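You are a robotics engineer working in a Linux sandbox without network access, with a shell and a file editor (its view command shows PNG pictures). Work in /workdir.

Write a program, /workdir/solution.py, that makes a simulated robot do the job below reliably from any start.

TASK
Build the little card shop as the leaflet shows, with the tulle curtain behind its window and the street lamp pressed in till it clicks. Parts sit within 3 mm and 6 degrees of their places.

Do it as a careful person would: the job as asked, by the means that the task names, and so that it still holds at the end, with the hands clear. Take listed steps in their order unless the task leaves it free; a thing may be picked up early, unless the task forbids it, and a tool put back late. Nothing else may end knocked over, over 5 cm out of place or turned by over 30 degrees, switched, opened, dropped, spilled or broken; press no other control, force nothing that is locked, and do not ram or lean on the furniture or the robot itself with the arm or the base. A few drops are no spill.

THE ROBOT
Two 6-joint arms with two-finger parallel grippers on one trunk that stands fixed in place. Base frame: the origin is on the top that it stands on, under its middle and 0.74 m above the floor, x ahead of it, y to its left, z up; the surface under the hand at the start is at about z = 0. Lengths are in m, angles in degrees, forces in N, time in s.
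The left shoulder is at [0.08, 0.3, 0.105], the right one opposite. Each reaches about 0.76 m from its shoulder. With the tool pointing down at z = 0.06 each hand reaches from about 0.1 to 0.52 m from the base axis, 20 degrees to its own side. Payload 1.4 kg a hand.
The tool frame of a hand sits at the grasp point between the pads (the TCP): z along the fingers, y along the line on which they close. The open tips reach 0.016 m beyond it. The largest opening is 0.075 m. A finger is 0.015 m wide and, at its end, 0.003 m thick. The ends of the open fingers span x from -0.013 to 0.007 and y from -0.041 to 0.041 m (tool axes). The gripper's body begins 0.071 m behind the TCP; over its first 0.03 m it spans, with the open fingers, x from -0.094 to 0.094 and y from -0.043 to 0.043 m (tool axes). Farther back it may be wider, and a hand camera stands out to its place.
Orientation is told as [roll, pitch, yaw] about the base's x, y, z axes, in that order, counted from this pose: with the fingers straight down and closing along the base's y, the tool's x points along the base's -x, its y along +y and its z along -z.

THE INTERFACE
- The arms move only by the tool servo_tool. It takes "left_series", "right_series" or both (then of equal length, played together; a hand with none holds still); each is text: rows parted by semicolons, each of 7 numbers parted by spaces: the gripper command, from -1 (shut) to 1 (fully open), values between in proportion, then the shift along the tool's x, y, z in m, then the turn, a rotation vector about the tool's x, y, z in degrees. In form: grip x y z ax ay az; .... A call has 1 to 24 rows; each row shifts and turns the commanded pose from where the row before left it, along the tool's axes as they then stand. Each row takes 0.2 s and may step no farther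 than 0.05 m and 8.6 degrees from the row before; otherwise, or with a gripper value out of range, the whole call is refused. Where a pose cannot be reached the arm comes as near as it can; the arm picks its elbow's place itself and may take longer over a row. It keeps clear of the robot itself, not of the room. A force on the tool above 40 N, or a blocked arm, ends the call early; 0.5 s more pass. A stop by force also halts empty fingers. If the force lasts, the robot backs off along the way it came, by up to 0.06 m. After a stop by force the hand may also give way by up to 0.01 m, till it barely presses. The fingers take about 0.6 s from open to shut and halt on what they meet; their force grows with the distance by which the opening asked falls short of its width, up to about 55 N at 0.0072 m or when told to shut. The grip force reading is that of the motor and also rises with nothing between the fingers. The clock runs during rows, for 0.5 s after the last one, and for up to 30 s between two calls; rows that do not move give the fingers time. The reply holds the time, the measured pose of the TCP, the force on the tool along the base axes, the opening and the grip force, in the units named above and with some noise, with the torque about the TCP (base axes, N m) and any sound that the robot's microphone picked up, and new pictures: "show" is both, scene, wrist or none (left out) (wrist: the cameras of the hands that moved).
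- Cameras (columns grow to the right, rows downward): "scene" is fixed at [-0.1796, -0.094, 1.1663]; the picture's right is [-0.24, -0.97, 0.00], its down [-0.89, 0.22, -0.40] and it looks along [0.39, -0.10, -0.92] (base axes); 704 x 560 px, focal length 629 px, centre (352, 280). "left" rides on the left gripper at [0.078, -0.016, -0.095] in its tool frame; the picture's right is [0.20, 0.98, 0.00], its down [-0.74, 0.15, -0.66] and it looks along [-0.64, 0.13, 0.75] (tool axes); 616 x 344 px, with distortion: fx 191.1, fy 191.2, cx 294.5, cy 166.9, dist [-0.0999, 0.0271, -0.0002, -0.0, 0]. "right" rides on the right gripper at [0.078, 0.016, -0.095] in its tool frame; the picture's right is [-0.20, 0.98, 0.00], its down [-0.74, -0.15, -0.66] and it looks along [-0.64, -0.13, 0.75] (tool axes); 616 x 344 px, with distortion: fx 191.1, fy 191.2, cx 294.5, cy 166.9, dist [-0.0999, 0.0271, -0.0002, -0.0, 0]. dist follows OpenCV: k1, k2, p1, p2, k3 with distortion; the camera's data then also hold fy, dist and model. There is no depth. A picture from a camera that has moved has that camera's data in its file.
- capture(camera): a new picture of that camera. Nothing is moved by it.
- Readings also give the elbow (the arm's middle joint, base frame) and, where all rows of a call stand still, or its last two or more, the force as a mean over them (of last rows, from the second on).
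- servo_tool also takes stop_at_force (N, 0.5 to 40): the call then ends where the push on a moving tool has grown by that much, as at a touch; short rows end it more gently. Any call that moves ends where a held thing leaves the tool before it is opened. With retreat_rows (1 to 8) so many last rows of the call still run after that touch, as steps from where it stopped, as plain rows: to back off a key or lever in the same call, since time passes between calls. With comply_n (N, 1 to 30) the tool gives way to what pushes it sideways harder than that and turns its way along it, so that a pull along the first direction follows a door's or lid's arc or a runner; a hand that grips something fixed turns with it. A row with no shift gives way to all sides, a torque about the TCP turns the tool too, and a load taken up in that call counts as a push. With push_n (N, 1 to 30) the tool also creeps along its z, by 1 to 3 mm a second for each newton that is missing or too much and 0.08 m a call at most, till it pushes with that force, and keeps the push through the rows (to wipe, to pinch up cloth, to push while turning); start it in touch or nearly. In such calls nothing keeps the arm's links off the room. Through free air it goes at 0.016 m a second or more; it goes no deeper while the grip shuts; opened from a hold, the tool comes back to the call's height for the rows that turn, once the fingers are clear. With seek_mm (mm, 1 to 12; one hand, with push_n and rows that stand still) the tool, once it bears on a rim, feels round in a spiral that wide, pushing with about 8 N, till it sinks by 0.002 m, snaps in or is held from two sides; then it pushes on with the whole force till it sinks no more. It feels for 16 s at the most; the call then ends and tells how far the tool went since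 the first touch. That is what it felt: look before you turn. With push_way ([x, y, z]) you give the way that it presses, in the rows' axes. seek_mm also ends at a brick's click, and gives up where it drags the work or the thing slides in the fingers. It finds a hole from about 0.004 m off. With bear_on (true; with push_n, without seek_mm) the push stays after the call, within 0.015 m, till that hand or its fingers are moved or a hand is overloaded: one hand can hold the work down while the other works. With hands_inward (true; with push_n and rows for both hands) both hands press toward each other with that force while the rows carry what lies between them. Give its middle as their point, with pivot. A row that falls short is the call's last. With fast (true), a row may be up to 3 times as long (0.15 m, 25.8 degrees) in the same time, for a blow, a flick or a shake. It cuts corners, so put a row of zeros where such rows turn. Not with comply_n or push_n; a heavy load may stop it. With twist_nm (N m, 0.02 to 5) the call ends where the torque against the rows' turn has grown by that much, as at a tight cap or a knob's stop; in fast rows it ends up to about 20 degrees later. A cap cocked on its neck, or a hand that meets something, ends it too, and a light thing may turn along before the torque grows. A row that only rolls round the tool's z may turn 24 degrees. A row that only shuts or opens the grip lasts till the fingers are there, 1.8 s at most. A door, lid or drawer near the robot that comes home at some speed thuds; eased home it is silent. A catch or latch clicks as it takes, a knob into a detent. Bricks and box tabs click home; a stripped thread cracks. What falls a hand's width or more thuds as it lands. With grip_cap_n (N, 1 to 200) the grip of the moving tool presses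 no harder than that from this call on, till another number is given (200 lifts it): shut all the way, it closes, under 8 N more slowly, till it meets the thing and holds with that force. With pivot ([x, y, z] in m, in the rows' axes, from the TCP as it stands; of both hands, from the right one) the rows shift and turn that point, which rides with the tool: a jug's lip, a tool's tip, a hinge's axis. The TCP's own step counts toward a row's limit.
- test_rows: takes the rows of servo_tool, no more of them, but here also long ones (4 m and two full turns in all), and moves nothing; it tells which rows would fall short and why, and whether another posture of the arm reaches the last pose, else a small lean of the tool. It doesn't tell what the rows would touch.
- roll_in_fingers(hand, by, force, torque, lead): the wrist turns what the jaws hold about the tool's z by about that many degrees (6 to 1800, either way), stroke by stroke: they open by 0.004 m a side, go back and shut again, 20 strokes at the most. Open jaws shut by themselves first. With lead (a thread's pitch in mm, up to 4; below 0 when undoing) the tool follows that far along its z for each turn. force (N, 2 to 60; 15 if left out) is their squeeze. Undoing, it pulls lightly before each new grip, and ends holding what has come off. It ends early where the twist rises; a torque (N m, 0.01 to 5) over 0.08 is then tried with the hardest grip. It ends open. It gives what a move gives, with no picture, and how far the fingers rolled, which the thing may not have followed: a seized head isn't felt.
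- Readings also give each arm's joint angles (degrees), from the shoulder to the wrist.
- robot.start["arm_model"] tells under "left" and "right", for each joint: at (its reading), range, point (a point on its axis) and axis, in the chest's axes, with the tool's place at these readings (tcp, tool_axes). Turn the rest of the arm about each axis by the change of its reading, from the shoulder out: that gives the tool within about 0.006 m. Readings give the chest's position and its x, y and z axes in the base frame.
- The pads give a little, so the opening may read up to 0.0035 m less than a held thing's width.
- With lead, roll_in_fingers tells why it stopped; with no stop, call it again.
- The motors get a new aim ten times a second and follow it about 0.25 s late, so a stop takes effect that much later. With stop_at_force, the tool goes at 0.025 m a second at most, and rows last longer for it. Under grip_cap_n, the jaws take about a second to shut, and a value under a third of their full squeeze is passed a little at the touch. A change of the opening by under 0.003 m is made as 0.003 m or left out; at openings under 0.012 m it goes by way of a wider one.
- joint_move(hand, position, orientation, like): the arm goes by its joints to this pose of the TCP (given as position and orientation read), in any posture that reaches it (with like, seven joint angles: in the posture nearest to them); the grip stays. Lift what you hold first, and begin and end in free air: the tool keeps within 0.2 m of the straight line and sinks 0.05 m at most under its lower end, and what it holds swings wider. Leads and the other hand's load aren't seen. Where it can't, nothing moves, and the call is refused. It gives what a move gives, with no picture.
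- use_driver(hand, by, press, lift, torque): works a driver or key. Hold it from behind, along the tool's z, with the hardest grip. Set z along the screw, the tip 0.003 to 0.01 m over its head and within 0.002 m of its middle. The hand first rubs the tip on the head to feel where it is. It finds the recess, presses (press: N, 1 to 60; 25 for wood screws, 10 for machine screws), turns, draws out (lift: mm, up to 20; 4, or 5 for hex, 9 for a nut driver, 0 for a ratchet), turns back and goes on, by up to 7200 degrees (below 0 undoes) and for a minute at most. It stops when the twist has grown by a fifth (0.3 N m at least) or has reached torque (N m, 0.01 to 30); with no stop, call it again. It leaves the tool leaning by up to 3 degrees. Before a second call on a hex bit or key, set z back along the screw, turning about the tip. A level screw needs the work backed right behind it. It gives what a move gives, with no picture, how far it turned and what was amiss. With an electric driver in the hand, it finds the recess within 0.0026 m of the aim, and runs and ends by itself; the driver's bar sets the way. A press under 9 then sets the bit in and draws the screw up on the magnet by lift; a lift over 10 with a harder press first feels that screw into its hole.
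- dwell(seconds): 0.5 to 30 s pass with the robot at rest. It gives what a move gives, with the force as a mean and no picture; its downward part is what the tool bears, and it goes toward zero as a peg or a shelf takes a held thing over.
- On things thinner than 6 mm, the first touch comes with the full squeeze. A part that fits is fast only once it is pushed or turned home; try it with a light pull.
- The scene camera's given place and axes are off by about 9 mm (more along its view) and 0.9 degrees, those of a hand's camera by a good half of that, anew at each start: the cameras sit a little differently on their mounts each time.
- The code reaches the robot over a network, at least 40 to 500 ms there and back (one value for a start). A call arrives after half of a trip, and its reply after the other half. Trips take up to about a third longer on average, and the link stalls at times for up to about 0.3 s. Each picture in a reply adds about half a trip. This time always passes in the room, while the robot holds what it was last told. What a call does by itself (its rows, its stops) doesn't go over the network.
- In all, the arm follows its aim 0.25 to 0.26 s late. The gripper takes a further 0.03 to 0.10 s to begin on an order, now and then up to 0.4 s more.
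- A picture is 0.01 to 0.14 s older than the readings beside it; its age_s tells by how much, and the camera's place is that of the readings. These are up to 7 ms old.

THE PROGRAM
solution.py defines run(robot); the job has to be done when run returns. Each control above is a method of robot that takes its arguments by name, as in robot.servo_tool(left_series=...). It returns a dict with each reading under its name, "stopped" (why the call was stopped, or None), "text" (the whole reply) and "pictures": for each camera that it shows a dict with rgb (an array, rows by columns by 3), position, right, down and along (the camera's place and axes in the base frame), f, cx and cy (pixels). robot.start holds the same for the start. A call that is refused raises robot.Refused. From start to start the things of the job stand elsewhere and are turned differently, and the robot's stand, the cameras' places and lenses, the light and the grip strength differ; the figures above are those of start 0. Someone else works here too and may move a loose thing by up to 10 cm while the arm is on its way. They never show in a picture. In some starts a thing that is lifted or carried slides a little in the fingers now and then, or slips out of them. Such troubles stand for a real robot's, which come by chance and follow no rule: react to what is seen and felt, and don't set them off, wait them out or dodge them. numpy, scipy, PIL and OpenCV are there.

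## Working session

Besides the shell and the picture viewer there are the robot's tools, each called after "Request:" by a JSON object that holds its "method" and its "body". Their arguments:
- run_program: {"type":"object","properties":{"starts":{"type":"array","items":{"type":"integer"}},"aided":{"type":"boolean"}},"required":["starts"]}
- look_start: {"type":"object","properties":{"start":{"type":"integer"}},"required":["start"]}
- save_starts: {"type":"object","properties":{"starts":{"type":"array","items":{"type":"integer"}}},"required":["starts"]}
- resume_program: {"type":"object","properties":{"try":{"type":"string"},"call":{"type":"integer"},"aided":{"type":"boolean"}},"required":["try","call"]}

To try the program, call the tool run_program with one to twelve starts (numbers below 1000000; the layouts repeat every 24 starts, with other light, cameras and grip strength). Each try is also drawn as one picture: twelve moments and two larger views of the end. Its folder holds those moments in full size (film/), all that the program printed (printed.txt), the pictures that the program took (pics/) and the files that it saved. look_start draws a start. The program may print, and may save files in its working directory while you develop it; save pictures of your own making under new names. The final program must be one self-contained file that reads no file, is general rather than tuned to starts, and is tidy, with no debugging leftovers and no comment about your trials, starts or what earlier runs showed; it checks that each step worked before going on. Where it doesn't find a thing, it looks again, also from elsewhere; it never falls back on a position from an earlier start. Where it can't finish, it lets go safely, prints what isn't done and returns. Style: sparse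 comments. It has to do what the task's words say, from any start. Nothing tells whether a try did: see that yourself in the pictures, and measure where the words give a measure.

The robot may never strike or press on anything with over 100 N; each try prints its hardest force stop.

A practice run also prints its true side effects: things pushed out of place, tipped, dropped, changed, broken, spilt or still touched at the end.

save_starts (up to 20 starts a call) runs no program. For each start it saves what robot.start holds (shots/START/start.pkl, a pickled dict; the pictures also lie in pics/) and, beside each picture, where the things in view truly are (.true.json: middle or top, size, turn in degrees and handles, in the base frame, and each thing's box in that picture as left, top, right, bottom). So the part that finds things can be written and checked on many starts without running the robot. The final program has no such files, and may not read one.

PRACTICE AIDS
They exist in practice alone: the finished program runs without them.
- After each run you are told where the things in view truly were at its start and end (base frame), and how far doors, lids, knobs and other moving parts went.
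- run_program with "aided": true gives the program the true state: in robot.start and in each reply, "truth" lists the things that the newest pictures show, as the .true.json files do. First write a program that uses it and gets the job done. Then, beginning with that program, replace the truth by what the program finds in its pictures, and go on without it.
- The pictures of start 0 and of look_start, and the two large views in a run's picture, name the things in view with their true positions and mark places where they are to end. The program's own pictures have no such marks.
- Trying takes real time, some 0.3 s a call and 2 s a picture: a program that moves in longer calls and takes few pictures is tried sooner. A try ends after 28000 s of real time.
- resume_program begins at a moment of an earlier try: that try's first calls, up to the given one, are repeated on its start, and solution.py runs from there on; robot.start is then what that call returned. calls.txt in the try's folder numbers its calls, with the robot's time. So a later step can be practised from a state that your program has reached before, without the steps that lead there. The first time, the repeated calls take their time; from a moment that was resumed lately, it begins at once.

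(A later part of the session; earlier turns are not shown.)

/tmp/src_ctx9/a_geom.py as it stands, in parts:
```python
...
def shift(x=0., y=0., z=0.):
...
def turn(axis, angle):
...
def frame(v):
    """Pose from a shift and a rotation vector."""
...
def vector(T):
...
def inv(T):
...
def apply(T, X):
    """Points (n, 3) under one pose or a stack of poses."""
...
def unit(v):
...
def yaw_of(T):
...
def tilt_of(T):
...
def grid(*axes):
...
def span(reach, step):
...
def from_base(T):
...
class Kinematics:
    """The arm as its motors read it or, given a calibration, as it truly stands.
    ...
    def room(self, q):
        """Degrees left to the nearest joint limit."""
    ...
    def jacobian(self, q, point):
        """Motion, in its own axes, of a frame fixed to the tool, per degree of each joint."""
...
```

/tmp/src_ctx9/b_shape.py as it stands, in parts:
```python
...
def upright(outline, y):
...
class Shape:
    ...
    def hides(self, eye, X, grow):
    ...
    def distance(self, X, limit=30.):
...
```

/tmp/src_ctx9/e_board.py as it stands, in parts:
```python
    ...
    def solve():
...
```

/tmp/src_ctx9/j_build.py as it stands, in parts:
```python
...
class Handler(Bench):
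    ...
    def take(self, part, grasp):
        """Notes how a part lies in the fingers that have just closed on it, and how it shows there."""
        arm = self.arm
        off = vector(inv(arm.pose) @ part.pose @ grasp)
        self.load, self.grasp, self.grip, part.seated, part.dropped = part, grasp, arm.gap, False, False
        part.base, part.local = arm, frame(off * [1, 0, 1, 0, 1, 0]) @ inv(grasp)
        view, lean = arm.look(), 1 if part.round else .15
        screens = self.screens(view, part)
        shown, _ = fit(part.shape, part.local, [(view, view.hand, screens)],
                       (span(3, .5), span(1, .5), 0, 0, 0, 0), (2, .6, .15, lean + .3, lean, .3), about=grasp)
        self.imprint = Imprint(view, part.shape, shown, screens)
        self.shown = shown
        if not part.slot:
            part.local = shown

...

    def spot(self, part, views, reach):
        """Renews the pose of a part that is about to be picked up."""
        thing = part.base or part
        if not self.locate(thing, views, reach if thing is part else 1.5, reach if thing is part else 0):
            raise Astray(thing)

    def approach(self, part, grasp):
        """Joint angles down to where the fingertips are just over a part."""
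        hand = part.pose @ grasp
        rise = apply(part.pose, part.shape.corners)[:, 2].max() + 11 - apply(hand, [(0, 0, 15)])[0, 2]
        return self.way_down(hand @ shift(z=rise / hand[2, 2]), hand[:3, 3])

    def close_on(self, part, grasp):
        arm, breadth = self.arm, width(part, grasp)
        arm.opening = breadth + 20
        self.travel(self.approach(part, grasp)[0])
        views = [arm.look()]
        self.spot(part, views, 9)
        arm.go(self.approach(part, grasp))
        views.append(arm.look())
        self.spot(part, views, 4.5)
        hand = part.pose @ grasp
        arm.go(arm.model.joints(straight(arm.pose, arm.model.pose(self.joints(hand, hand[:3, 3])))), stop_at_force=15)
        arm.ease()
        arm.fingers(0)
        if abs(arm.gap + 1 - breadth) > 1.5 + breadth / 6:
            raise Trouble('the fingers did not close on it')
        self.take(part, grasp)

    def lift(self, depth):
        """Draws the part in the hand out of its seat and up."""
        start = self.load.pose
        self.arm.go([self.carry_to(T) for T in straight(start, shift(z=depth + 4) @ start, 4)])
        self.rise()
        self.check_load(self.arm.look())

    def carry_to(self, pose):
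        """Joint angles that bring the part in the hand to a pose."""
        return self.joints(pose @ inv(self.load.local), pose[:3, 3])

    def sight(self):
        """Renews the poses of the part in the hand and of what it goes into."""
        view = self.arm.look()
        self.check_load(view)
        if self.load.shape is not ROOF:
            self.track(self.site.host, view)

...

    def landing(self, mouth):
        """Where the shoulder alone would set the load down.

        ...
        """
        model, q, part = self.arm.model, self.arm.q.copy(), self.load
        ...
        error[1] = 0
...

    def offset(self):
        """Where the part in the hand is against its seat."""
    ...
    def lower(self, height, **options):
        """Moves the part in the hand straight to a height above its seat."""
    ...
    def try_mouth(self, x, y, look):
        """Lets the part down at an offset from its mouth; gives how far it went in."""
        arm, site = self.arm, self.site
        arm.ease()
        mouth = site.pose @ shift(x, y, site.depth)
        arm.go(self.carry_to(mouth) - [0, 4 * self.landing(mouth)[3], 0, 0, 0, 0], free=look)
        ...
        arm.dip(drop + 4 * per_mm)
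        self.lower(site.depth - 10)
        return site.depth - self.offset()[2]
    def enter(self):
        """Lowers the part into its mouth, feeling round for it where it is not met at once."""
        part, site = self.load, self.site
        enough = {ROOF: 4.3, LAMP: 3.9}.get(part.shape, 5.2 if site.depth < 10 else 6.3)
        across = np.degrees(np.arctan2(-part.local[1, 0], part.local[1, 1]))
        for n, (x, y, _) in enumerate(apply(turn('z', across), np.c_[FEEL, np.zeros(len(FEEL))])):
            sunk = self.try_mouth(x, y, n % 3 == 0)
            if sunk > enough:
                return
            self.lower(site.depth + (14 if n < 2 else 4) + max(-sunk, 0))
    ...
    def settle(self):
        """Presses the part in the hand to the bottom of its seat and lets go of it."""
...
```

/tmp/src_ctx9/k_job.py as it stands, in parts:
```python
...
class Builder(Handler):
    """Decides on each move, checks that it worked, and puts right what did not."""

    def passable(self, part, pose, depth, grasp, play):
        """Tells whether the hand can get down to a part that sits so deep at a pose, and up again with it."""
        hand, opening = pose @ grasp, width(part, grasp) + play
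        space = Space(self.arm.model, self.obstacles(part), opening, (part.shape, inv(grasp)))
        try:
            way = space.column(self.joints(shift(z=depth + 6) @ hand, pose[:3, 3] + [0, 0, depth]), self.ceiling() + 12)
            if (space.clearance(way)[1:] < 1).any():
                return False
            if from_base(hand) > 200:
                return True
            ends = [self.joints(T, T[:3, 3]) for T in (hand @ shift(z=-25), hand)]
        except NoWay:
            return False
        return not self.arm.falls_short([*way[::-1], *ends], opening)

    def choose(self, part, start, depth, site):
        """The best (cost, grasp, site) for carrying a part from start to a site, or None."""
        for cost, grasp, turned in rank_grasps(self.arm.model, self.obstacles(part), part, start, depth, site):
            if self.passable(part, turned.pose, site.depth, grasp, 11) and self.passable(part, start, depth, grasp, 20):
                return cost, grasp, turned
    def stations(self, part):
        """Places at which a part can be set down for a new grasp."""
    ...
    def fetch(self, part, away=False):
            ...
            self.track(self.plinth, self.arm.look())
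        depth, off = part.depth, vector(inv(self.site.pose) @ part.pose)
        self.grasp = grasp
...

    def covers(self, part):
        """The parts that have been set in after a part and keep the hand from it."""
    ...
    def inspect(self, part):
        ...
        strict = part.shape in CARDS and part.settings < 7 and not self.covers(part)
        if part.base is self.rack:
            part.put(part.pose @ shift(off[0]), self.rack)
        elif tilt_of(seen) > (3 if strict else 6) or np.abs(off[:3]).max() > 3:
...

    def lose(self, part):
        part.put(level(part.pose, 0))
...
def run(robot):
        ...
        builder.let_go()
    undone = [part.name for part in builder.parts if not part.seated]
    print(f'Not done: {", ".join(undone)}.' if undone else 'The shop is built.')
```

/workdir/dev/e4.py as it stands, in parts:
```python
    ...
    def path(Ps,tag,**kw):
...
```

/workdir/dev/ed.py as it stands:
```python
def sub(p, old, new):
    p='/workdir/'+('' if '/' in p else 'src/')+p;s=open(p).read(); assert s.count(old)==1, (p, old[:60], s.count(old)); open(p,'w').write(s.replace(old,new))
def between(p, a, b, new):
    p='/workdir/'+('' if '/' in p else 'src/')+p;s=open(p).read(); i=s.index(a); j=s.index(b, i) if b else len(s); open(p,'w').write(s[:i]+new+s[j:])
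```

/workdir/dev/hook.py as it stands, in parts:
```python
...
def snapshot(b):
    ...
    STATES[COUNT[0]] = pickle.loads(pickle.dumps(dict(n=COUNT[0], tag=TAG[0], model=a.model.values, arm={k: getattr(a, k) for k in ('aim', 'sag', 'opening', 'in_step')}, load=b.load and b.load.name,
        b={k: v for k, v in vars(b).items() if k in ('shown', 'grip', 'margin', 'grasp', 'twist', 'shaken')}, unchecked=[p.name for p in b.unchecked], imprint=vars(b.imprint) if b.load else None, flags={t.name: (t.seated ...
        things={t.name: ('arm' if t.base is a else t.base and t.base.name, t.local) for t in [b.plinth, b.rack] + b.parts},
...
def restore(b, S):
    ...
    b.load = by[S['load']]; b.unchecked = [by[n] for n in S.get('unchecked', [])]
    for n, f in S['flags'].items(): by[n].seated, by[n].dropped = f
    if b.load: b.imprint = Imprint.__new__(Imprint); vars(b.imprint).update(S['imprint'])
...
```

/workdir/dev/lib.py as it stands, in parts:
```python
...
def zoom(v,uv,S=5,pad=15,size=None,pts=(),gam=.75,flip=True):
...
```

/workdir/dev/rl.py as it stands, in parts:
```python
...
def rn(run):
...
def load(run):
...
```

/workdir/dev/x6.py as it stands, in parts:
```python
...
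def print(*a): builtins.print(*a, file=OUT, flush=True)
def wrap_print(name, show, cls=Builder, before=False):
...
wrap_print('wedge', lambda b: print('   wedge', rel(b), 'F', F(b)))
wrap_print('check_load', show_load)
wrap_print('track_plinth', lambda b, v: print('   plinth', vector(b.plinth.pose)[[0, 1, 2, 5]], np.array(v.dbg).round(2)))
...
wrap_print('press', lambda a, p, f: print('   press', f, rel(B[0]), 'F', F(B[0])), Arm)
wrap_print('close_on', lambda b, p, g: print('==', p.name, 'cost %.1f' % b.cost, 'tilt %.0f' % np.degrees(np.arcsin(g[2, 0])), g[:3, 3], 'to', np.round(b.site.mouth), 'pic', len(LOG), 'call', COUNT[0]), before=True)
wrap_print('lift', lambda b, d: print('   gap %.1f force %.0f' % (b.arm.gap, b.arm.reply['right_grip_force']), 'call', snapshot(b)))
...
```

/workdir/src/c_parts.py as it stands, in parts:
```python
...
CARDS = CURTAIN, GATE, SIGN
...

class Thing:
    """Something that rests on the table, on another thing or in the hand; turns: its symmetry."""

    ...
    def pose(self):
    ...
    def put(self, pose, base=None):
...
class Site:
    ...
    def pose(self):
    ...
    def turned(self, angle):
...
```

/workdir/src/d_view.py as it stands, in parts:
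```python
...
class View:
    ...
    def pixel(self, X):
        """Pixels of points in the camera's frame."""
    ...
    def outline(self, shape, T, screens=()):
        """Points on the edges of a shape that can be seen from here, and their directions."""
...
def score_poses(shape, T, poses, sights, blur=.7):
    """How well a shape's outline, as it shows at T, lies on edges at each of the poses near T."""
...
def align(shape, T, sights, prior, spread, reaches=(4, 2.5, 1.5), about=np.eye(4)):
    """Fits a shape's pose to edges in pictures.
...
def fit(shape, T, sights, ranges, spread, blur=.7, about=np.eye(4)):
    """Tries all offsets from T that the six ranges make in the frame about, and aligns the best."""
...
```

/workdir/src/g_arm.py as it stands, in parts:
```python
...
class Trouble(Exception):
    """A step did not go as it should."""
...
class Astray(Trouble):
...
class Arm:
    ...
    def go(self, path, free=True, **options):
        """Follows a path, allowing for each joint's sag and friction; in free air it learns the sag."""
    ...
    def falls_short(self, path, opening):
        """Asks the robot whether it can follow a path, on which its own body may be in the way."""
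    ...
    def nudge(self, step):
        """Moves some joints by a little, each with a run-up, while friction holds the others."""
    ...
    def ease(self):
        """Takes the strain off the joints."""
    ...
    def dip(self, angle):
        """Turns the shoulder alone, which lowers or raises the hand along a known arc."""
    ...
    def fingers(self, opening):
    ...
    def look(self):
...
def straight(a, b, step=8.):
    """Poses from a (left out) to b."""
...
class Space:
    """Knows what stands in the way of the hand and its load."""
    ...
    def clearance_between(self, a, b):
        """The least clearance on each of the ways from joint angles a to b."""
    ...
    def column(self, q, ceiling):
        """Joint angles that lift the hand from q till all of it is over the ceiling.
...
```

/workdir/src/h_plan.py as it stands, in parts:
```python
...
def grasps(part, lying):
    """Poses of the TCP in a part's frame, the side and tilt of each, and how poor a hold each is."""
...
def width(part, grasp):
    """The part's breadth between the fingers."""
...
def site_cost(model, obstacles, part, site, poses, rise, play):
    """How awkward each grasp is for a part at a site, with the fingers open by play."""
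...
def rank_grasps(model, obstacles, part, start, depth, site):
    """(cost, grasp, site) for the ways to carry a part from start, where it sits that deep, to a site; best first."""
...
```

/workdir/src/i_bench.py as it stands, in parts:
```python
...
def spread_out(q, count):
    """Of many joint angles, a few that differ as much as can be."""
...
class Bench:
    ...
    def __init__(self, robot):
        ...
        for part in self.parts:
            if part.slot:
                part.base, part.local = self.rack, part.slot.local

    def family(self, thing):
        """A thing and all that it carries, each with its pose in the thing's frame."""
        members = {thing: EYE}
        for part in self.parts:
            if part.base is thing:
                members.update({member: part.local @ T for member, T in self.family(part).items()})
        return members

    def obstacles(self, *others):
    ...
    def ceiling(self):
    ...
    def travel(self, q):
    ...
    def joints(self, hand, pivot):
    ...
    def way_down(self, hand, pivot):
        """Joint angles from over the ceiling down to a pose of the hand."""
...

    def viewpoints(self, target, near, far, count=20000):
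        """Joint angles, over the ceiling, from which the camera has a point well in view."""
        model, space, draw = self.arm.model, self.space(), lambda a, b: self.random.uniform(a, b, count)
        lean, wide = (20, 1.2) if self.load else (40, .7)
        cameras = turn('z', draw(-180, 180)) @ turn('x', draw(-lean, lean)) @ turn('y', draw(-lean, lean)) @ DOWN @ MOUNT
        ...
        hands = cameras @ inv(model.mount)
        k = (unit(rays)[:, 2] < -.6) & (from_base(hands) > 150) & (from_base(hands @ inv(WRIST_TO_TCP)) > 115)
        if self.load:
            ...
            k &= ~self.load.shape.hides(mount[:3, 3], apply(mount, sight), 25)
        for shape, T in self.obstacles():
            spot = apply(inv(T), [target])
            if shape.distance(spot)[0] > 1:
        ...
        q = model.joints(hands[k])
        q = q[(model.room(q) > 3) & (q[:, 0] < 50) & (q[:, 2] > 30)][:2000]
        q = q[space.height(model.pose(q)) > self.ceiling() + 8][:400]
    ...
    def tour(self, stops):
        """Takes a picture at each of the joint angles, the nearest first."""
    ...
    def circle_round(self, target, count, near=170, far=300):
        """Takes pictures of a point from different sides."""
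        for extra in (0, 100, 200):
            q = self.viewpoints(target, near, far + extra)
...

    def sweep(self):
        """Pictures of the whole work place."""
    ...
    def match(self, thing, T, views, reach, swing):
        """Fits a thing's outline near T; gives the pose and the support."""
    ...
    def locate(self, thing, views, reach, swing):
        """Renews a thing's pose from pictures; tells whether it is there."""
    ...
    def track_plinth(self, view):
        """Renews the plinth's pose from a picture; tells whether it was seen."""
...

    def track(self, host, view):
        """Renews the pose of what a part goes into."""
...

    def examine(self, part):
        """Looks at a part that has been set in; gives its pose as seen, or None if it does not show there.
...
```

```bash
cd /workdir; grep -n "examine\|Trouble\|==" runs/026_*start15/dev.txt | head -40; echo; grep -n "examine\|Trouble\|==\|Stop" runs/032_*start15/dev.txt | tail -22; cat dev/resume.py
```

```text
17:== counter cost 4.7 tilt 15 [ 0.  0. 31.] to [ 183. -573.    0.] pic 37 call 95
23:== counter cost 0.3 tilt -0 [ 0.  0. 36.] to [-34.  34.  16.] pic 43 call 118
33: examine counter 0.76 [-0.8  0.6 -0.  -0.2 -0.4  0.1] TRUE [-0.72 -0.84  0.    0.  ] tilt 0
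34:== dress form cost 0.1 tilt -5 [ 0.  0. 54.] to [26. 14. 16.] pic 51 call 146
44: examine dress form 0.64 [-1.5  0.5  0.1  0.  -0.1  0. ] TRUE [-0.86 -0.37  0.   74.  ] tilt 0
45:== curtain cost 0.7 tilt -5 [18.  0. 77.] to [26. -8. 16.] pic 59 call 174
104: examine curtain 0.52 [-1.7  1.2  0.3  0.8 -1.  -0.5] TRUE [ -5.9    0.13  -0.   359.  ] tilt 9
105:== rear wall cost 0.3 tilt -10 [ 0.  0. 66.] to [  0.  62. 101.] pic 84 call 455
116: examine rear wall 0.64 [ 0.  -0.3  0.   0.2  0.   0.2] TRUE [ -0.28   0.65   0.   360.  ] tilt 0
117:== left wall cost 1.0 tilt -15 [ 0.  0. 70.] to [-72.  20. 101.] pic 92 call 488
128: examine left wall 0.84 [-0.  -0.4  0.   0.3 -0.  -0.2] TRUE [0.11 0.2  0.   0.  ] tilt 0
129:== right wall cost 0.9 tilt -15 [ 0.  0. 70.] to [ 72.  20. 101.] pic 100 call 521
140: examine right wall 0.66 [ 0.  -0.3  0.   0.2 -0.  -0.1] TRUE [0.64 1.1  0.   0.  ] tilt 0
141:== gate cost 0.1 tilt -0 [ 0.  0. 60.] to [-38. -39.  16.] pic 108 call 557
152: examine gate 0.53 [ 0.7  0.1 -0.1  0.9  0.2 -1.5] TRUE [  0.19  -0.12   0.   359.  ] tilt 0
153: examine curtain 0.51 [ 1.1  1.5 -0.2  1.1  0.5  0.8] TRUE [ -5.9    0.13   0.   358.  ] tilt 9
154: examine gate 0.56 [ 1.3  0.1 -0.3  0.2  0.3 -0.8] TRUE [  0.19  -0.12   0.   359.  ] tilt 0
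155:== front wall cost 3.4 tilt -5 [-32.   0.  76.] to [  0. -22. 101.] pic 122 call 607
166: examine front wall 0.63 [0.2 1.5 0.  0.1 0.1 0.1] TRUE [ 0.05  0.79 -0.    0.  ] tilt 0
167:== left pot cost 1.3 tilt -0 [ 0.  0. 27.] to [  6. -58.  16.] pic 130 call 641
186: examine left pot 0.77 [-1.3  0.7 -0.1 -0.2 -0.2 -0. ] TRUE [  0.07   0.6    0.   -83.  ] tilt 0
187:== right pot cost 1.3 tilt -0 [ 0.  0. 27.] to [ 46. -58.  16.] pic 156 call 733
197: examine right pot 0.72 [ 0.4 -0.4  0.   0.  -0.   0. ] TRUE [  0.52   0.97   0.   288.  ] tilt 0
198:== lamp cost 1.7 tilt -0 [ 0.  0. 21.] to [-80. -60.  16.] pic 164 call 764

107: examine gate 0.47 [ 0.8  0.1 -0.3  0.1  0.3  0.3] TRUE [ 0.19 -0.12  0.    1.  ] tilt 0 pic 103 [0.47 0.52]
108: examine curtain 0.61 [ 1.3 -0.2 -0.7 -0.6  0.3 -0.7] TRUE [  0.18   0.28   0.   359.  ] tilt 0 pic 105 [0.61 0.63]
109: examine gate 0.51 [ 1.4 -0.5 -0.2 -0.   0.3  0.5] TRUE [ 0.19 -0.12  0.    1.  ] tilt 0 pic 108 [0.51 0.52]
110:== front wall cost 3.5 tilt -5 [-32.   0.  76.] to [  0. -22. 101.] pic 108 call 389
111:Trouble with the front wall: out of reach.
113:== front wall cost 5.1 tilt -5 [ 0.  0. 80.] to [  0. -22. 101.] pic 108 call 390
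124: examine front wall 0.65 [ 0.3 -0.8  0.1  0.2  0.2 -0.1] TRUE [-0.09 -0.2   0.    0.  ] tilt 0 pic 116 [0.65]
125:== left pot cost 1.3 tilt -0 [ 0.  0. 27.] to [  6. -58.  16.] pic 116 call 424
135: examine left pot 0.63 [ 0.1 -0.7 -0.   0.1 -0.1 -0. ] TRUE [  0.07   0.6    0.   -73.  ] tilt 0 pic 124 [0.63]
136:== right pot cost 1.3 tilt -0 [ 0.  0. 27.] to [ 46. -58.  16.] pic 124 call 457
146: examine right pot 0.58 [-0.1  0.5 -0.  -0.1 -0.  -0. ] TRUE [  0.52   0.97   0.   -84.  ] tilt 0 pic 132 [0.58]
147:== lamp cost 0.8 tilt -0 [ 0.  0. 23.] to [-80. -60.  16.] pic 132 call 492
164: examine curtain 0.68 [ 1.1 -0.3  0.5  0.8  0.5 -1. ] TRUE [  0.18   0.28   0.   359.  ] tilt 0 pic 143 [0.68 0.7 ]
165: examine gate 0.59 [ 6.4 -0.3  4.7  2.2 -1.1 -0.8] TRUE [ 0.19 -0.12  0.    1.  ] tilt 0 pic 145 [0.48 0.59]
167:Trouble with the gate: no grasp will do.
169:Trouble with the gate: no grasp will do.
171:Trouble with the gate: no grasp will do.
173:Trouble with the gate: no grasp will do.
175:Trouble with the gate: no grasp will do.
177:Trouble with the gate: no grasp will do.
179:Trouble with the gate: no grasp will do.
180:Stopping: the gate could not be set in.
"""usage: resume.py RUN CALL -> dev/_state.py"""
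import sys,pickle,glob,base64
C,S=pickle.load(open(glob.glob(f'/workdir/runs/{sys.argv[1]}*/calls.pkl')[0],'rb'))
print(sorted(S))
open('/workdir/dev/_state.py','w').write('\nimport base64\nRESUME = pickle.loads(base64.b64decode(%r))\n'%base64.b64encode(pickle.dumps(S[int(sys.argv[2])])))
```

```bash
cd /workdir; cat > /tmp/e2.py <<'EOF'
from ed import *
between('i_bench.py', "    def examine(self, part):", None, '''    def stance(self, part, views):
        """The pose in which a part that has been set in shows in pictures, and the support for it."""
        racked, sights = part.base is self.rack, self.sights(views, part)
        lean = 12 * (racked or part.shape in CARDS)
        ranges = span(15 if racked else 1.5, 1.5), span(1.5, 1.5), 0, span(lean, 1), 0, 0
        T, support = fit(part.shape, part.pose, sights, ranges, (1 + 8 * racked, 1, .5, lean / 2 + .7, .7, 1), 1., shift(z=4))
        if lean and not racked:
            poses = part.pose @ jams(part.shape)
            jam = poses[score_poses(part.shape, part.pose, poses, sights, 1.).argmax()]
            jam, better = align(part.shape, jam, sights, jam, (1, .5, .3, 1, .3, .5))
            if better > support + .08:
                return jam, better
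        return T, support

    def examine(self, part):
        """Looks at a part that has been set in; gives its pose as seen, or None if it does not show there."""
        top, views = apply(part.pose, [(0, 0, part.shape.high[2] + 2)])[0], []
        host = self.rack if part.base is self.rack else self.plinth
        if np.linalg.norm((self.arm.pose[:3, 3] - top)[:2]) < 60:
            views.append(self.arm.look())
        if part.shape in CARDS or host is self.rack or not views:
            views += self.circle_round(top, 2, 150, 240)
        T, support = self.stance(part, views)
        if support < .43 or tilt_of(T) > 2.5:
            views += self.circle_round(top, 4, 150, 240)
            if not (self.track_plinth(views[-1]) if host is self.plinth else self.locate(host, views, 6, 4)):
                raise Astray(host)
            T, support = self.stance(part, views)
        self.seen = support, vector(inv(part.pose) @ T), len(views)
        return T if support > .38 else None
''')
sub('c_parts.py', '''class Thing:
''', '''def jams(shape):
    """Poses of a card that has one corner in its slot and rides on the rim with the other."""
    side, out, lean = grid([-1, 1], range(1, 17, 2), span(12, 2)).T
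    half = shape.high[0]
    return (shift(z=4) @ turn('x', lean) @ shift(side * (half - out), 0, -4)
            @ turn('y', side * np.degrees(np.arctan2(8, 2 * half - out))) @ shift(-side * half))


class Thing:
''')
EOF
cd dev; PYTHONPATH=. python /tmp/e2.py; cat > /workdir/dev/off.py <<'EOF'
"""offline builder from a logged picture or snapshot"""
from rl import *
class Fake:
    start=pickle.load(open('/workdir/shots/0/start.pkl','rb'))
    def test_rows(self,**k): return {'text':'ok'}
def from_pic(p):
    b=Builder(Fake());b.margin=14;b.arm.model=Kinematics(p['model']);b.arm.q=b.arm.aim=p['q'];b.arm.gap=b.arm.opening=p['gap']*1000
    th=p['things'];b.plinth.put(th['plinth'][0]);b.rack.put(th['rack'][0])
    for t in b.parts:
        T,loc=th[t.name]
        if loc is not None: t.base,t.local,b.load=b.arm,loc,t
        elif np.linalg.norm((T-t.home.pose)[:3,3])<12: t.put(T,t.home.host);t.seated=True
        elif t.slot and abs(T[2,3]-6)<3: t.put(T,b.rack)
        else: t.put(T)
    b.by={t.name:t for t in b.parts}
    return b
EOF
cat > /tmp/j1.py <<'EOF'
import sys;sys.path.insert(0,'/workdir/dev')
from off import *
import re
def one(run):
    L,V=load(run);out=[];prev=0
    for l in open(f'/workdir/runs/{rn(run)}/dev.txt'):
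        m=re.match(r' examine (curtain|gate|sign) ([\d.]+) (\[.*?\]) (TRUE.*tilt \d+) pic (\d+)',l)
        if m:
            n=int(m[5]);b=from_pic(L[n-1]);part=b.by[m[1]]
            idx=[i for i in range(max(n-3,prev),n) if L[i]['things'][m[1]][1] is None];prev=n
            if not part.seated: continue
            sights=b.sights([V[i] for i in idx],part)
            T,s=fit(part.shape,part.pose,sights,(span(1.5,1.5),span(1.5,1.5),0,span(12,1),0,0),(1,1,.5,6.7,.7,1),1.,shift(z=4))
            poses=part.pose@jams(part.shape);jam=poses[score_poses(part.shape,part.pose,poses,sights,1.).argmax()]
            jam,bt=align(part.shape,jam,sights,jam,(1,.5,.3,1,.3,.5))
            out.append('%s %s %d base %.2f jam %.2f %s %s'%(run,m[1],len(idx),s,bt,m[4][-7:],'<<<' if bt>s else ''))
    return out
from multiprocessing import Pool
with Pool(2) as P:
    for o in P.imap(one,['32_4','32_6','32_9','32_15','32_16','32_23']): print('\n'.join(o))
L,V=load('26_15')
for n in (84,120):
    b=from_pic(L[n-1]);part=b.by['curtain'];T,s=b.stance(part,[V[i] for i in range(n-3,n)]);print(s,vector(inv(part.pose)@T))
EOF
python /tmp/j1.py
```

```text
32_4 curtain 3 base 0.56 jam 0.43  tilt 0 
32_4 gate 3 base 0.59 jam 0.39  tilt 2 
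32_4 curtain 3 base 0.69 jam 0.50  tilt 0 
32_4 gate 2 base 0.79 jam 0.59  tilt 2 
32_4 curtain 3 base 0.64 jam 0.61  tilt 0 
32_4 gate 2 base 0.50 jam 0.42  tilt 0 
32_4 sign 3 base 0.55 jam 0.58  tilt 0 <<<
32_4 sign 3 base 0.52 jam 0.43  tilt 0 
32_6 curtain 3 base 0.77 jam 0.64  tilt 0 
32_6 gate 3 base 0.60 jam 0.45  tilt 1 
32_6 curtain 2 base 0.75 jam 0.60  tilt 0 
32_6 gate 2 base 0.59 jam 0.39  tilt 1 
32_6 curtain 3 base 0.69 jam 0.42 tilt 11 
32_6 gate 2 base 0.70 jam 0.61  tilt 0 
32_6 curtain 3 base 0.65 jam 0.51  tilt 2 
32_6 curtain 2 base 0.75 jam 0.66  tilt 2 
32_6 gate 3 base 0.57 jam 0.39  tilt 0 
32_6 curtain 3 base 0.78 jam 0.55  tilt 2 
32_6 gate 2 base 0.59 jam 0.55  tilt 0 
32_9 curtain 3 base 0.69 jam 0.47  tilt 3 
32_9 curtain 3 base 0.74 jam 0.63 tilt 11 
32_9 curtain 3 base 0.73 jam 0.63 tilt 11 
32_9 curtain 3 base 0.64 jam 0.62  tilt 0 
32_9 gate 3 base 0.54 jam 0.41  tilt 1 
32_9 curtain 2 base 0.78 jam 0.55  tilt 0 
32_9 gate 2 base 0.59 jam 0.38  tilt 1 
32_9 curtain 3 base 0.75 jam 0.50  tilt 0 
32_9 gate 2 base 0.50 jam 0.46  tilt 0 
32_9 sign 3 base 0.62 jam 0.51  tilt 4 
32_9 sign 3 base 0.50 jam 0.38  tilt 3 
32_15 curtain 3 base 0.54 jam 0.42  tilt 1 
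32_15 gate 3 base 0.47 jam 0.45  tilt 0 
32_15 curtain 2 base 0.61 jam 0.54  tilt 0 
32_15 gate 3 base 0.51 jam 0.38  tilt 0 
32_15 curtain 3 base 0.53 jam 0.39  tilt 0 
32_15 gate 2 base 0.48 jam 0.46  tilt 0 
32_16 curtain 3 base 0.64 jam 0.60  tilt 0 
32_16 gate 3 base 0.58 jam 0.44  tilt 1 
32_16 curtain 2 base 0.72 jam 0.56  tilt 0 
32_16 gate 3 base 0.60 jam 0.36  tilt 1 
32_16 curtain 3 base 0.48 jam 0.39  tilt 0 
32_16 gate 2 base 0.55 jam 0.25  tilt 0 
32_16 sign 3 base 0.47 jam 0.37  tilt 0 
32_23 curtain 3 base 0.58 jam 0.55  tilt 0 
0.5174824063465855 [-1.73  1.24  0.28  0.78 -0.97 -0.53]
0.5670176455163255 [ 0.31  1.04  0.03  0.97 -0.04 -0.78]
```

```bash
cd /workdir; cat > /tmp/j2.py <<'EOF'
import sys;sys.path.insert(0,'/workdir/dev')
from off import *
L,V=load('26_15');ims=[]
for n in (84,120):
    b=from_pic(L[n-1]);part=b.by['curtain'];vs=[V[i] for i in range(n-3,n)];sights=b.sights(vs,part)
    poses=part.pose@jams(part.shape);sc=score_poses(part.shape,part.pose,poses,sights,1.);jam=poses[sc.argmax()]
    print(vector(inv(part.pose)@jam),sc.max(),score_poses(part.shape,part.pose,part.pose[None],sights,1.))
    jam,bt=align(part.shape,jam,sights,jam,(1,.5,.3,1,.3,.5));print(bt,vector(inv(part.pose)@jam),tr(L[n-1],'curtain'))
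    T,s=fit(part.shape,part.pose,sights,(span(12, 1.5), 0, (2, 4, 6), span(12, 3), (-9, -7, -5, -3, 3, 5, 7, 9), 0),(8, 1, 4, 6, 6, 1),1.,shift(z=4));print(s,vector(inv(part.pose)@T))
    for v,_,scr in sights:
        p,_=v.outline(part.shape,jam,scr);uv=v.pixel(apply(inv(v.camera)@jam,p))
        if len(uv): ims.append(zoom(v,uv,size=(500,450),pts=[(uv,(0,255,0))]))
ims+= [ims[0]*0]*(6-len(ims))
cv2.imwrite('/tmp/o.png',np.vstack([np.hstack(ims[:3]),np.hstack(ims[3:6])]))
EOF
python /tmp/j2.py
```

```text
[-14.6    0.     5.11  -0.     8.91  -0.  ] 0.29713248343583304 [0.27]
0.4722609523781297 [-14.     0.93   5.05   0.67   8.96  -0.61] [{'name': 'tulle curtain', 'centre': [0.303, -0.39, 0.051], 'size': [0.066, 0.003, 0.078], 'yaw': -173.0, 'tilt': 9, 'foot_top_z': [0.008, 0.095]}]
0.6002355329938022 [ 2.84  1.16  1.96  0.89 -6.86 -1.14]
[10.66  0.    4.75  0.   -8.28 -0.  ] 0.29672987803200673 [0.3]
0.6259657496870925 [11.53  0.07  4.73  0.91 -8.23 -1.15] [{'name': 'tulle curtain', 'centre': [0.303, -0.39, 0.051], 'size': [0.066, 0.003, 0.078], 'yaw': -174.0, 'tilt': 9, 'foot_top_z': [0.008, 0.095]}]
0.5679577883717437 [ 8.12  0.58  3.32  1.08 -6.22 -0.9 ]
```

View /tmp/o.png

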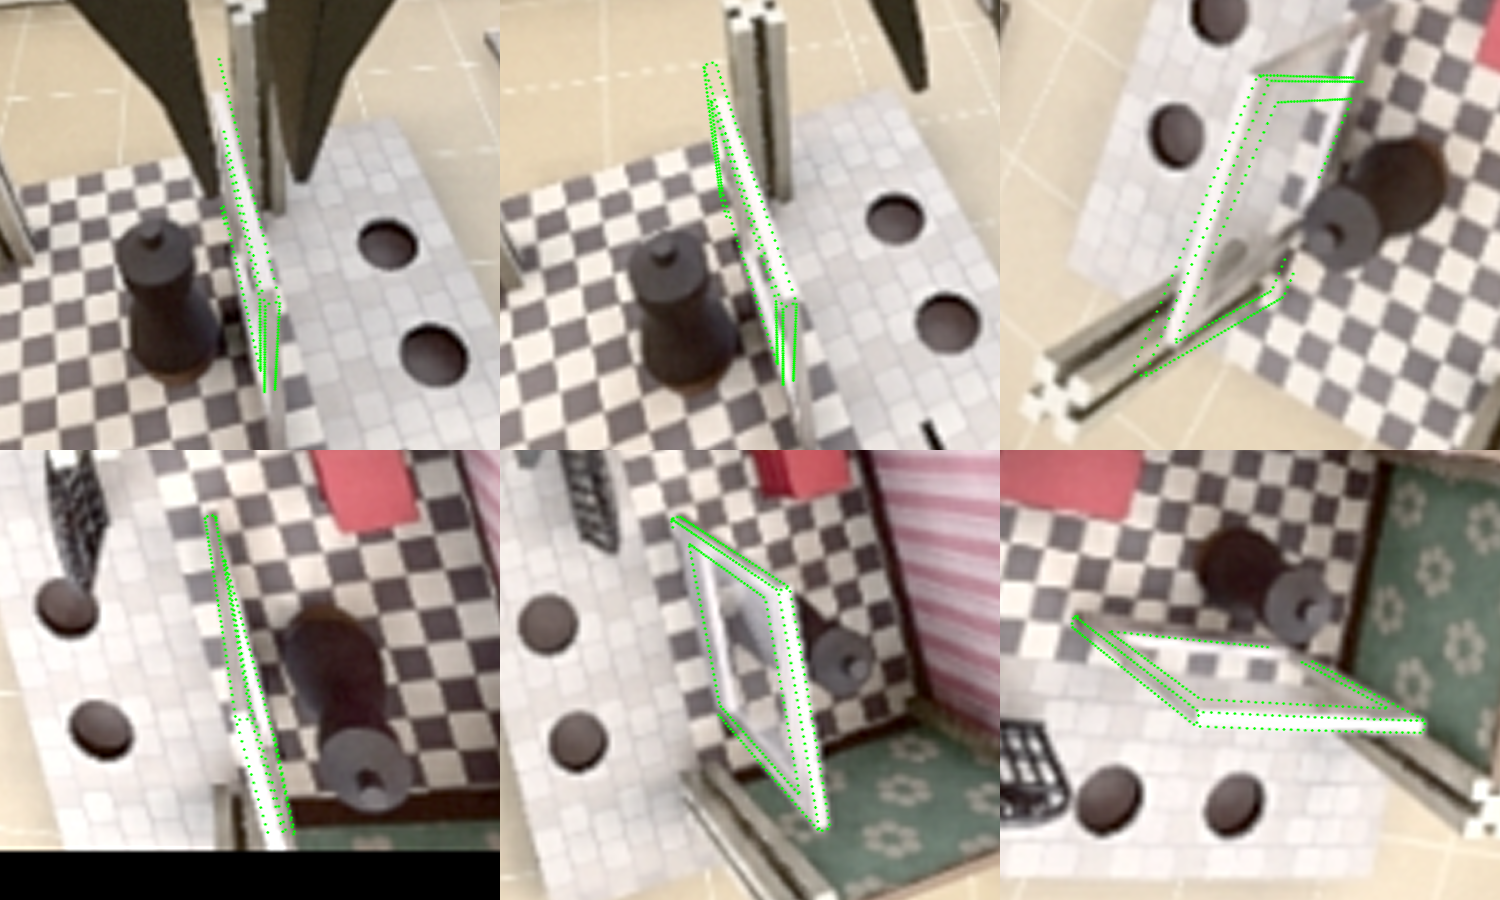

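```bash
cd /workdir; cat > /tmp/e3.py <<'EOF'
from ed import *
between('i_bench.py', "        if lean and not racked:\n            poses", "    def examine(", '''        fits = [(T, support)]
        for side in (-1, 1) if lean and not racked else ():
            poses = part.pose @ jams(part.shape, side)
            T = poses[score_poses(part.shape, part.pose, poses, sights, 1.).argmax()]
            T, support = align(part.shape, T, sights, T, (1, .5, .3, 1, .3, .5))
            fits.append((T, support - .05))
        return max(fits, key=lambda f: f[1])

''')
sub('c_parts.py', "def jams(shape):", "def jams(shape, side):")
sub('c_parts.py', "    side, out, lean = grid([-1, 1], range(1, 17, 2), span(12, 2)).T", "    out, lean = grid(range(1, 17, 2), span(12, 2)).T")
EOF
cd dev; PYTHONPATH=. python /tmp/e3.py; cat > /tmp/j3.py <<'EOF'
import sys;sys.path.insert(0,'/workdir/dev')
from off import *
L,V=load('26_15')
for n in (84,120):
    b=from_pic(L[n-1]);part=b.by['curtain'];T,s=b.stance(part,[V[i] for i in range(n-3,n)]);print(s,vector(inv(part.pose)@T))
L,V=load('32_15');b=from_pic(L[144]);fw=b.by['front wall'];print(vector(b.plinth.pose),vector(b.rack.pose),[p.name for p in b.parts if p.seated])
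st=b.stations(fw);print(len(st))
poses,side,tilt,cost=grasps(fw,False)
take=cost+site_cost(b.arm.model,b.obstacles(fw),fw,fw.pose,poses,fw.depth+6,20);print(np.isfinite(take).sum(),take.min())
for s in st:
    r=rank_grasps(b.arm.model,b.obstacles(fw),fw,fw.pose,fw.depth,s);print(s.mouth,yaw_of(s.local),len(r),r and r[0][0])
    for c,g,t in r[:3]: print('  ',b.passable(fw,t.pose,s.depth,g,11),b.passable(fw,fw.pose,fw.depth,g,20))
    print('  onward',b.choose(fw,s.pose,s.depth,fw.home))
EOF
python /tmp/j3.py
```

```text
0.5174824063465855 [-1.73  1.24  0.28  0.78 -0.97 -0.53]
0.5759657496870925 [11.53  0.07  4.73  0.91 -8.23 -1.15]
[ 276.96 -391.02    0.31    0.02    0.08    8.2 ] [ 282.5  -190.8    -0.02   -0.2     0.39  -89.41] ['counter', 'dress form', 'curtain', 'rear wall', 'left wall', 'right wall', 'gate', 'front wall', 'left pot', 'right pot', 'lamp']
6
7 4.656642580837294
(np.int64(-15), 56, 18.0) 0.0 0 []
  onward (np.float64(5.798229727309762), array([[-0.98,  0.  ,  0.17, 20.  ],
       [ 0.  ,  1.  ,  0.  ,  0.  ],
       [-0.17,  0.  , -0.98, 80.  ],
       [ 0.  ,  0.  ,  0.  ,  1.  ]]), <lib.Site object at 0x7fcc23bd3700>)
(np.int64(-15), 56, 18.0) 180.0 2 5.431960293727224
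   True True
   True True
  onward (np.float64(1.947981050707434), array([[ -0.98,   0.  ,   0.17, -32.  ],
       [  0.  ,   1.  ,   0.  ,   0.  ],
       [ -0.17,   0.  ,  -0.98,  76.  ],
       [  0.  ,   0.  ,   0.  ,   1.  ]]), <lib.Site object at 0x7fcc23bd3620>)
(np.int64(0), 56, 18.0) 0.0 0 []
  onward (np.float64(5.104689863199038), array([[-1.  ,  0.  ,  0.09,  0.  ],
       [ 0.  ,  1.  ,  0.  ,  0.  ],
       [-0.09,  0.  , -1.  , 80.  ],
       [ 0.  ,  0.  ,  0.  ,  1.  ]]), <lib.Site object at 0x7fcc23bd3700>)
(np.int64(0), 56, 18.0) 180.0 2 5.422942410224082
   True True
   True True
  onward (np.float64(1.9483338930157648), array([[ -0.98,   0.  ,   0.17, -32.  ],
       [  0.  ,   1.  ,   0.  ,   0.  ],
       [ -0.17,   0.  ,  -0.98,  76.  ],
       [  0.  ,   0.  ,   0.  ,   1.  ]]), <lib.Site object at 0x7fcc23bd3690>)
(np.int64(15), 56, 18.0) 0.0 0 []
  onward (np.float64(4.832026095447651), array([[ -1.,   0.,   0., -32.],
       [  0.,   1.,   0.,   0.],
       [ -0.,   0.,  -1.,  76.],
       [  0.,   0.,   0.,   1.]]), <lib.Site object at 0x7fcc23bd3700>)
(np.int64(15), 56, 18.0) 180.0 2 5.429385931908786
   True True
   True True
  onward (np.float64(1.948786350669747), array([[ -0.98,   0.  ,   0.17, -32.  ],
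       [  0.  ,   1.  ,   0.  ,   0.  ],
       [ -0.17,   0.  ,  -0.98,  76.  ],
       [  0.  ,   0.  ,   0.  ,   1.  ]]), <lib.Site object at 0x7fcc23bd3620>)
```

```bash
cd /workdir; cat > /tmp/e4.py <<'EOF'
from ed import *
between('j_build.py', "    def spot(self, part, views, reach):", "    def lift(self, depth):", '''    def spot(self, part, views, reach):
        """Renews the pose of a part that is about to be picked up."""
        if part.base in (self.plinth, self.rack):
            self.track(part.base, views)
        elif not self.locate(part.base or part, views, 1.5 if part.base else reach, 0 if part.base else reach):
            raise Astray(part.base or part)

    def approach(self, part, grasp):
        """Joint angles down to where the fingertips are just over a part."""
        hand = part.pose @ grasp
        rise = apply(part.pose, part.shape.corners)[:, 2].max() + 11 - apply(hand, [(0, 0, 15)])[0, 2]
        with contextlib.suppress(NoWay):
            return self.way_down(hand @ shift(z=rise / hand[2, 2]), hand[:3, 3])
        return self.way_down(shift(z=rise) @ hand, hand[:3, 3])

    def reach_for(self, part, grasp):
        arm, hand = self.arm, part.pose @ grasp
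        goal = arm.model.pose(self.joints(hand, hand[:3, 3]))
        for _ in range(3):
            if np.linalg.norm((arm.pose - goal)[:3, 3]) > 2:
                arm.go(arm.model.joints(straight(arm.pose, goal)), stop_at_force=15)
                arm.ease()

    def straddle(self, part, grasp):
        """Lowers the open fingers astride a card that leans, so that they will close on it upright."""
        top = shift(*grasp[:3, 3])
        point = inv(grasp) @ top
        self.hover(part, point, part.pose @ top, 22, True)
        self.track(part.base, [self.arm.look()])
        self.alight(part, point, part.pose @ top @ shift(y=part.bias), 0)
        self.arm.ease()

    def close_on(self, part, grasp, reach):
        arm, breadth = self.arm, width(part, grasp)
        arm.opening = breadth + part.play
        self.travel(self.approach(part, grasp)[0])
        views = [arm.look()]
        self.spot(part, views, 9)
        arm.go(self.approach(part, grasp))
        views.append(arm.look())
        self.spot(part, views, 4.5)
        reach(part, grasp)
        arm.fingers(0)
        if abs(arm.gap + 1 - breadth) > 1.5 + breadth / 6:
            raise Trouble('the fingers did not close on it')
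        self.take(part, grasp)

''')
sub('j_build.py', "self.track(self.site.host, view)", "self.track(self.site.host, [view])")
between('j_build.py', "    def landing(self, mouth):", "    def offset(self):", '''    def landing(self, part, point, target):
        """Where the shoulder alone would bring a frame fixed to the tool down to the level of a target.

        Gives the other joints' errors there, the same in mm, the shoulder's turn, and its turn per mm.
        """
        model, q = self.arm.model, self.arm.q.copy()
        J = model.jacobian(q, point)
        for _ in range(3):
            miss = vector(inv(target) @ model.pose(q) @ point)
            q[1] -= miss[2] / J[2, 1]
        J = model.jacobian(q, point)
        used = [0, 1, 3] if part.round else [0, 1, 3, 5]
        rows = [0, 1, 2, 5][:len(used)]
        error = np.zeros(6)
        error[used] = np.linalg.solve(J[rows][:, used], miss[rows])
        error[1] = 0
        lever = np.hypot(J[0], J[1]) + np.abs(np.radians(J[5])) * part.shape.high[0]
        return error, np.abs(error) * lever, q[1] - self.arm.q[1], -1 / J[2, 1]

    def hover(self, part, point, target, height, free):
        """Goes to where a turn of the shoulder alone brings the point down by a height, to the target."""
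        self.arm.ease()
        q = self.joints(target @ inv(point), target[:3, 3])
        self.arm.go(q - [0, height * self.landing(part, point, target)[3], 0, 0, 0, 0], free=free)
        self.arm.ease()

    def alight(self, part, point, target, beyond):
        """Takes fine aim from where the hand hovers, and lets it down."""
        for within in np.linspace(.3, .6, 8):
            error, size, *_ = self.landing(part, point, target)
            if size.max() < within:
                break
            self.arm.nudge(-error * (size >= within))
        *_, drop, per_mm = self.landing(part, point, target)
        self.arm.dip(drop + beyond * per_mm)

''')
between('j_build.py', "        arm, site = self.arm, self.site\n        arm.ease()\n        mouth", "        self.lower(site.depth - 10)", '''        part, site = self.load, self.site
        mouth = shift(x, y, site.depth)
        self.hover(part, part.local, site.pose @ mouth, 4, look)
        if look:
            self.sight()
        self.alight(part, part.local, site.pose @ mouth, 4)
''')
sub('j_build.py', "        self.load, self.grasp, self.grip, part.seated, part.dropped = part, grasp, arm.gap, False, False",
 "        self.load, self.grasp, self.grip = part, grasp, arm.gap\n        part.seated, part.dropped, part.sway = False, False, 0")
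between('i_bench.py', "    def track(self, host, view):", "    def stance(", '''    def track(self, host, views):
        """Renews the pose of what a part stands in or goes into."""
        if not (self.track_plinth(views[-1]) if host is self.plinth else host is None or self.locate(host, views, 1.5, 0)):
            raise Astray(host.base or host)

''')
sub('i_bench.py', '''            if not (self.track_plinth(views[-1]) if host is self.plinth else self.locate(host, views, 6, 4)):
                raise Astray(host)
''', '''            self.track(host, views)
''')
sub('i_bench.py', "def viewpoints(self, target, near, far, count=20000):", "def viewpoints(self, target, near, far, slant=0, count=20000):")
sub('i_bench.py', "lean, wide = (20, 1.2) if self.load else (40, .7)", "lean, wide = (20 + slant / 2, 1.2) if self.load else (40 + slant, .7 + slant / 60)")
sub('i_bench.py', "(unit(rays)[:, 2] < -.6)", "(unit(rays)[:, 2] < slant / 100 - .6)")
between('i_bench.py', "        for extra in (0, 100, 200):", "    def sweep", '''        for extra, slant in ((0, 0), (100, 0), (100, 30), (250, 30)):
            q = self.viewpoints(target, near, far + extra, slant)
            if len(q) > 20:
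                break
        return self.tour(spread_out(q[np.abs(q - self.arm.q).max(1).argsort()] if len(q) else self.arm.q[None], count))

''')
between('k_job.py', "    def passable(", "    def choose(", '''    def passable(self, part, pose, depth, grasp, play):
        """Tells whether the hand can get to and from a part that sits so deep at a pose, laden and empty."""
        hand, opening, around = pose @ grasp, width(part, grasp) + play, self.obstacles(part)
        laden = Space(self.arm.model, around, opening, (part.shape, inv(grasp)))
        empty = Space(self.arm.model, around + [(part.shape, pose)], opening)
        try:
            for space, rise in ((laden, depth + 8), (empty, 0)):
                way = space.column(self.joints(shift(z=rise) @ hand, pose[:3, 3] + [0, 0, rise]), self.ceiling() + 12)
                if len(way) > 1 and space.clearance_between(way[:-1], way[1:]).min() < 1:
                    return False
        except NoWay:
            return False
        return from_base(hand) > 200 or not self.arm.falls_short(way[::-1], opening)

''')
sub('k_job.py', "self.passable(part, start, depth, grasp, 20)", "self.passable(part, start, depth, grasp, part.play)")
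between('k_job.py', "        depth, off = part.depth", "    def covers", '''        depth, self.grasp = part.depth, grasp
        here = part.home.turned(yaw_of(inv(part.home.pose) @ part.pose))
        if part.shape in CARDS and not away and np.abs(here.pose - part.pose).max() < .1:
            self.site = here
            self.close_on(part, grasp, self.straddle)
            self.settle()
        else:
            self.close_on(part, grasp, self.reach_for)
            self.lift(depth)

''')
between('k_job.py', "        if part.base is self.rack:\n            part.put", "    def lose", '''        if part.slot:
            part.sway = apply(frame(off), [(0, 0, part.shape.high[2])])[0, 1]
        if part.base is self.rack:
            part.put(part.pose @ shift(off[0]), self.rack)
        elif tilt_of(seen) > (3 if strict else 6) or np.abs(off[:3]).max() > 3:
            print(f'The {part.name} does not stand right; it is taken again.')
            part.seated, part.bias = False, np.clip(part.bias - .5 * np.sign(part.sway), -1.5, 1.5)
            if part.shape not in CARDS or np.abs(off[[0, 2, 4]]).max() > 3:
                part.put(part.pose @ frame(off * [1, 0, 1, 0, 1, 0]) if part.slot else seen, part.base)

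''')
sub('k_job.py', "if not part.seated]\n    print(", "if not part.seated or part in builder.unchecked]\n    print(")
sub('dev/x6.py', "lambda b, p, g: print('=='", "lambda b, p, g, r: print('=='")
sub('dev/x6.py', "wrap_print('check_load'", "wrap_print('straddle', lambda b, p, g: print('   straddle', vector(inv(p.pose @ g) @ b.arm.pose), p.bias))\nwrap_print('check_load'")
sub('dev/hook.py', "flags={t.name: (t.seated, t.dropped) for t in b.parts}", "flags={t.name: (t.seated, t.dropped, t.sway, t.bias, t.settings) for t in b.parts}")
sub('dev/hook.py', "by[n].seated, by[n].dropped = f", "by[n].seated, by[n].dropped, by[n].sway, by[n].bias, by[n].settings = f")
EOF
cd dev; PYTHONPATH=. python /tmp/e4.py; cd ..; cat > /tmp/j4.py <<'EOF'
import sys;sys.path.insert(0,'/workdir/dev')
from off import *
for run in ('32_6','32_9','32_21'):
    L,V=load(run);b=from_pic(L[-1]);print(run,vector(b.plinth.pose),b.load and b.load.name,b.ceiling())
    top=apply(b.by['sign'].pose,[(0,0,38)])[0] if run!='32_21' else b.plinth.middle
    print([len(b.viewpoints(top,150,240+e,s)) for e,s in ((0,0),(100,0),(100,30),(250,30))])
EOF
python /tmp/j4.py; time python /tmp/p2.py $(seq 0 23)
```

```text
32_6 [ 287.31 -324.74   -0.15    0.02   -0.02  -91.58] None 183.67658590519812
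[391, 389, 395, 397]
32_9 [ 201.39 -428.01   -0.19    0.02    0.02   81.38] None 183.23782729983992
[392, 251, 359, 196]
32_21 [ 340.67 -272.24    0.38    0.03   -0.03  -20.73] None 115.4469221783513
[367, 387, 382, 387]
0   21s 1
1   20s 2
2 dress form 6.8 t20 | front wall 5.7 t-0  32s 8
3   24s 4
4   24s 3
5   25s 6
6   25s 5
7   24s 4
8   20s 1
9 right wall 6.7 t-5  24s 9
10   25s 4
11 left pot 7.6 t15 | right pot 8.9 t30  44s 9
12   22s 2
13   21s 5
14 chimney ?  21s 2
15 counter 7.9 t-20  23s 5
16 counter 6.2 t-5 | front wall 13.4 t10 >[15 56] 180 | front wall 1.8 t-10  27s 3
17   26s 3
18   25s 6
19 front wall 5.6 t-0  26s 7
20 sign 6.2 t-15  22s 7
21 front wall 6.4 t5 >[15 56] 180 | front wall 1.9 t-10  25s 2
22   17s 2
23 lamp 7.4 t-35 >[ 348. -456.] 122 | lamp 0.8 t-0  16s 6
real	2m32.166s
user	4m54.722s
sys	0m2.421s
```

```bash
cd /workdir; cat > /tmp/e5.py <<'EOF'
from ed import *
between('i_bench.py', "        for shape, T in self.obstacles():\n            spot", "        q = q[(model.room(q) > 3)", '''        seen = k.copy()
        for shape, T in self.obstacles():
            spot = apply(inv(T), [target])
            if shape.distance(spot)[0] > 1:
                seen[seen] = ~shape.hides(spot[0], apply(inv(T), cameras[seen, :3, 3]), 0)
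        q = model.joints(hands[seen if seen.sum() > k.sum() / 10 else k])
''')
sub('i_bench.py', "for extra, slant in ((0, 0), (100, 0), (100, 30), (250, 30)):", "for extra, slant in ((0, 0), (100, 0), (200, 30)):")
EOF
cd dev; PYTHONPATH=. python /tmp/e5.py; cd ..; ./mk.sh dev/hook.py dev/x6.py
```

```text
2095 solution.py
```

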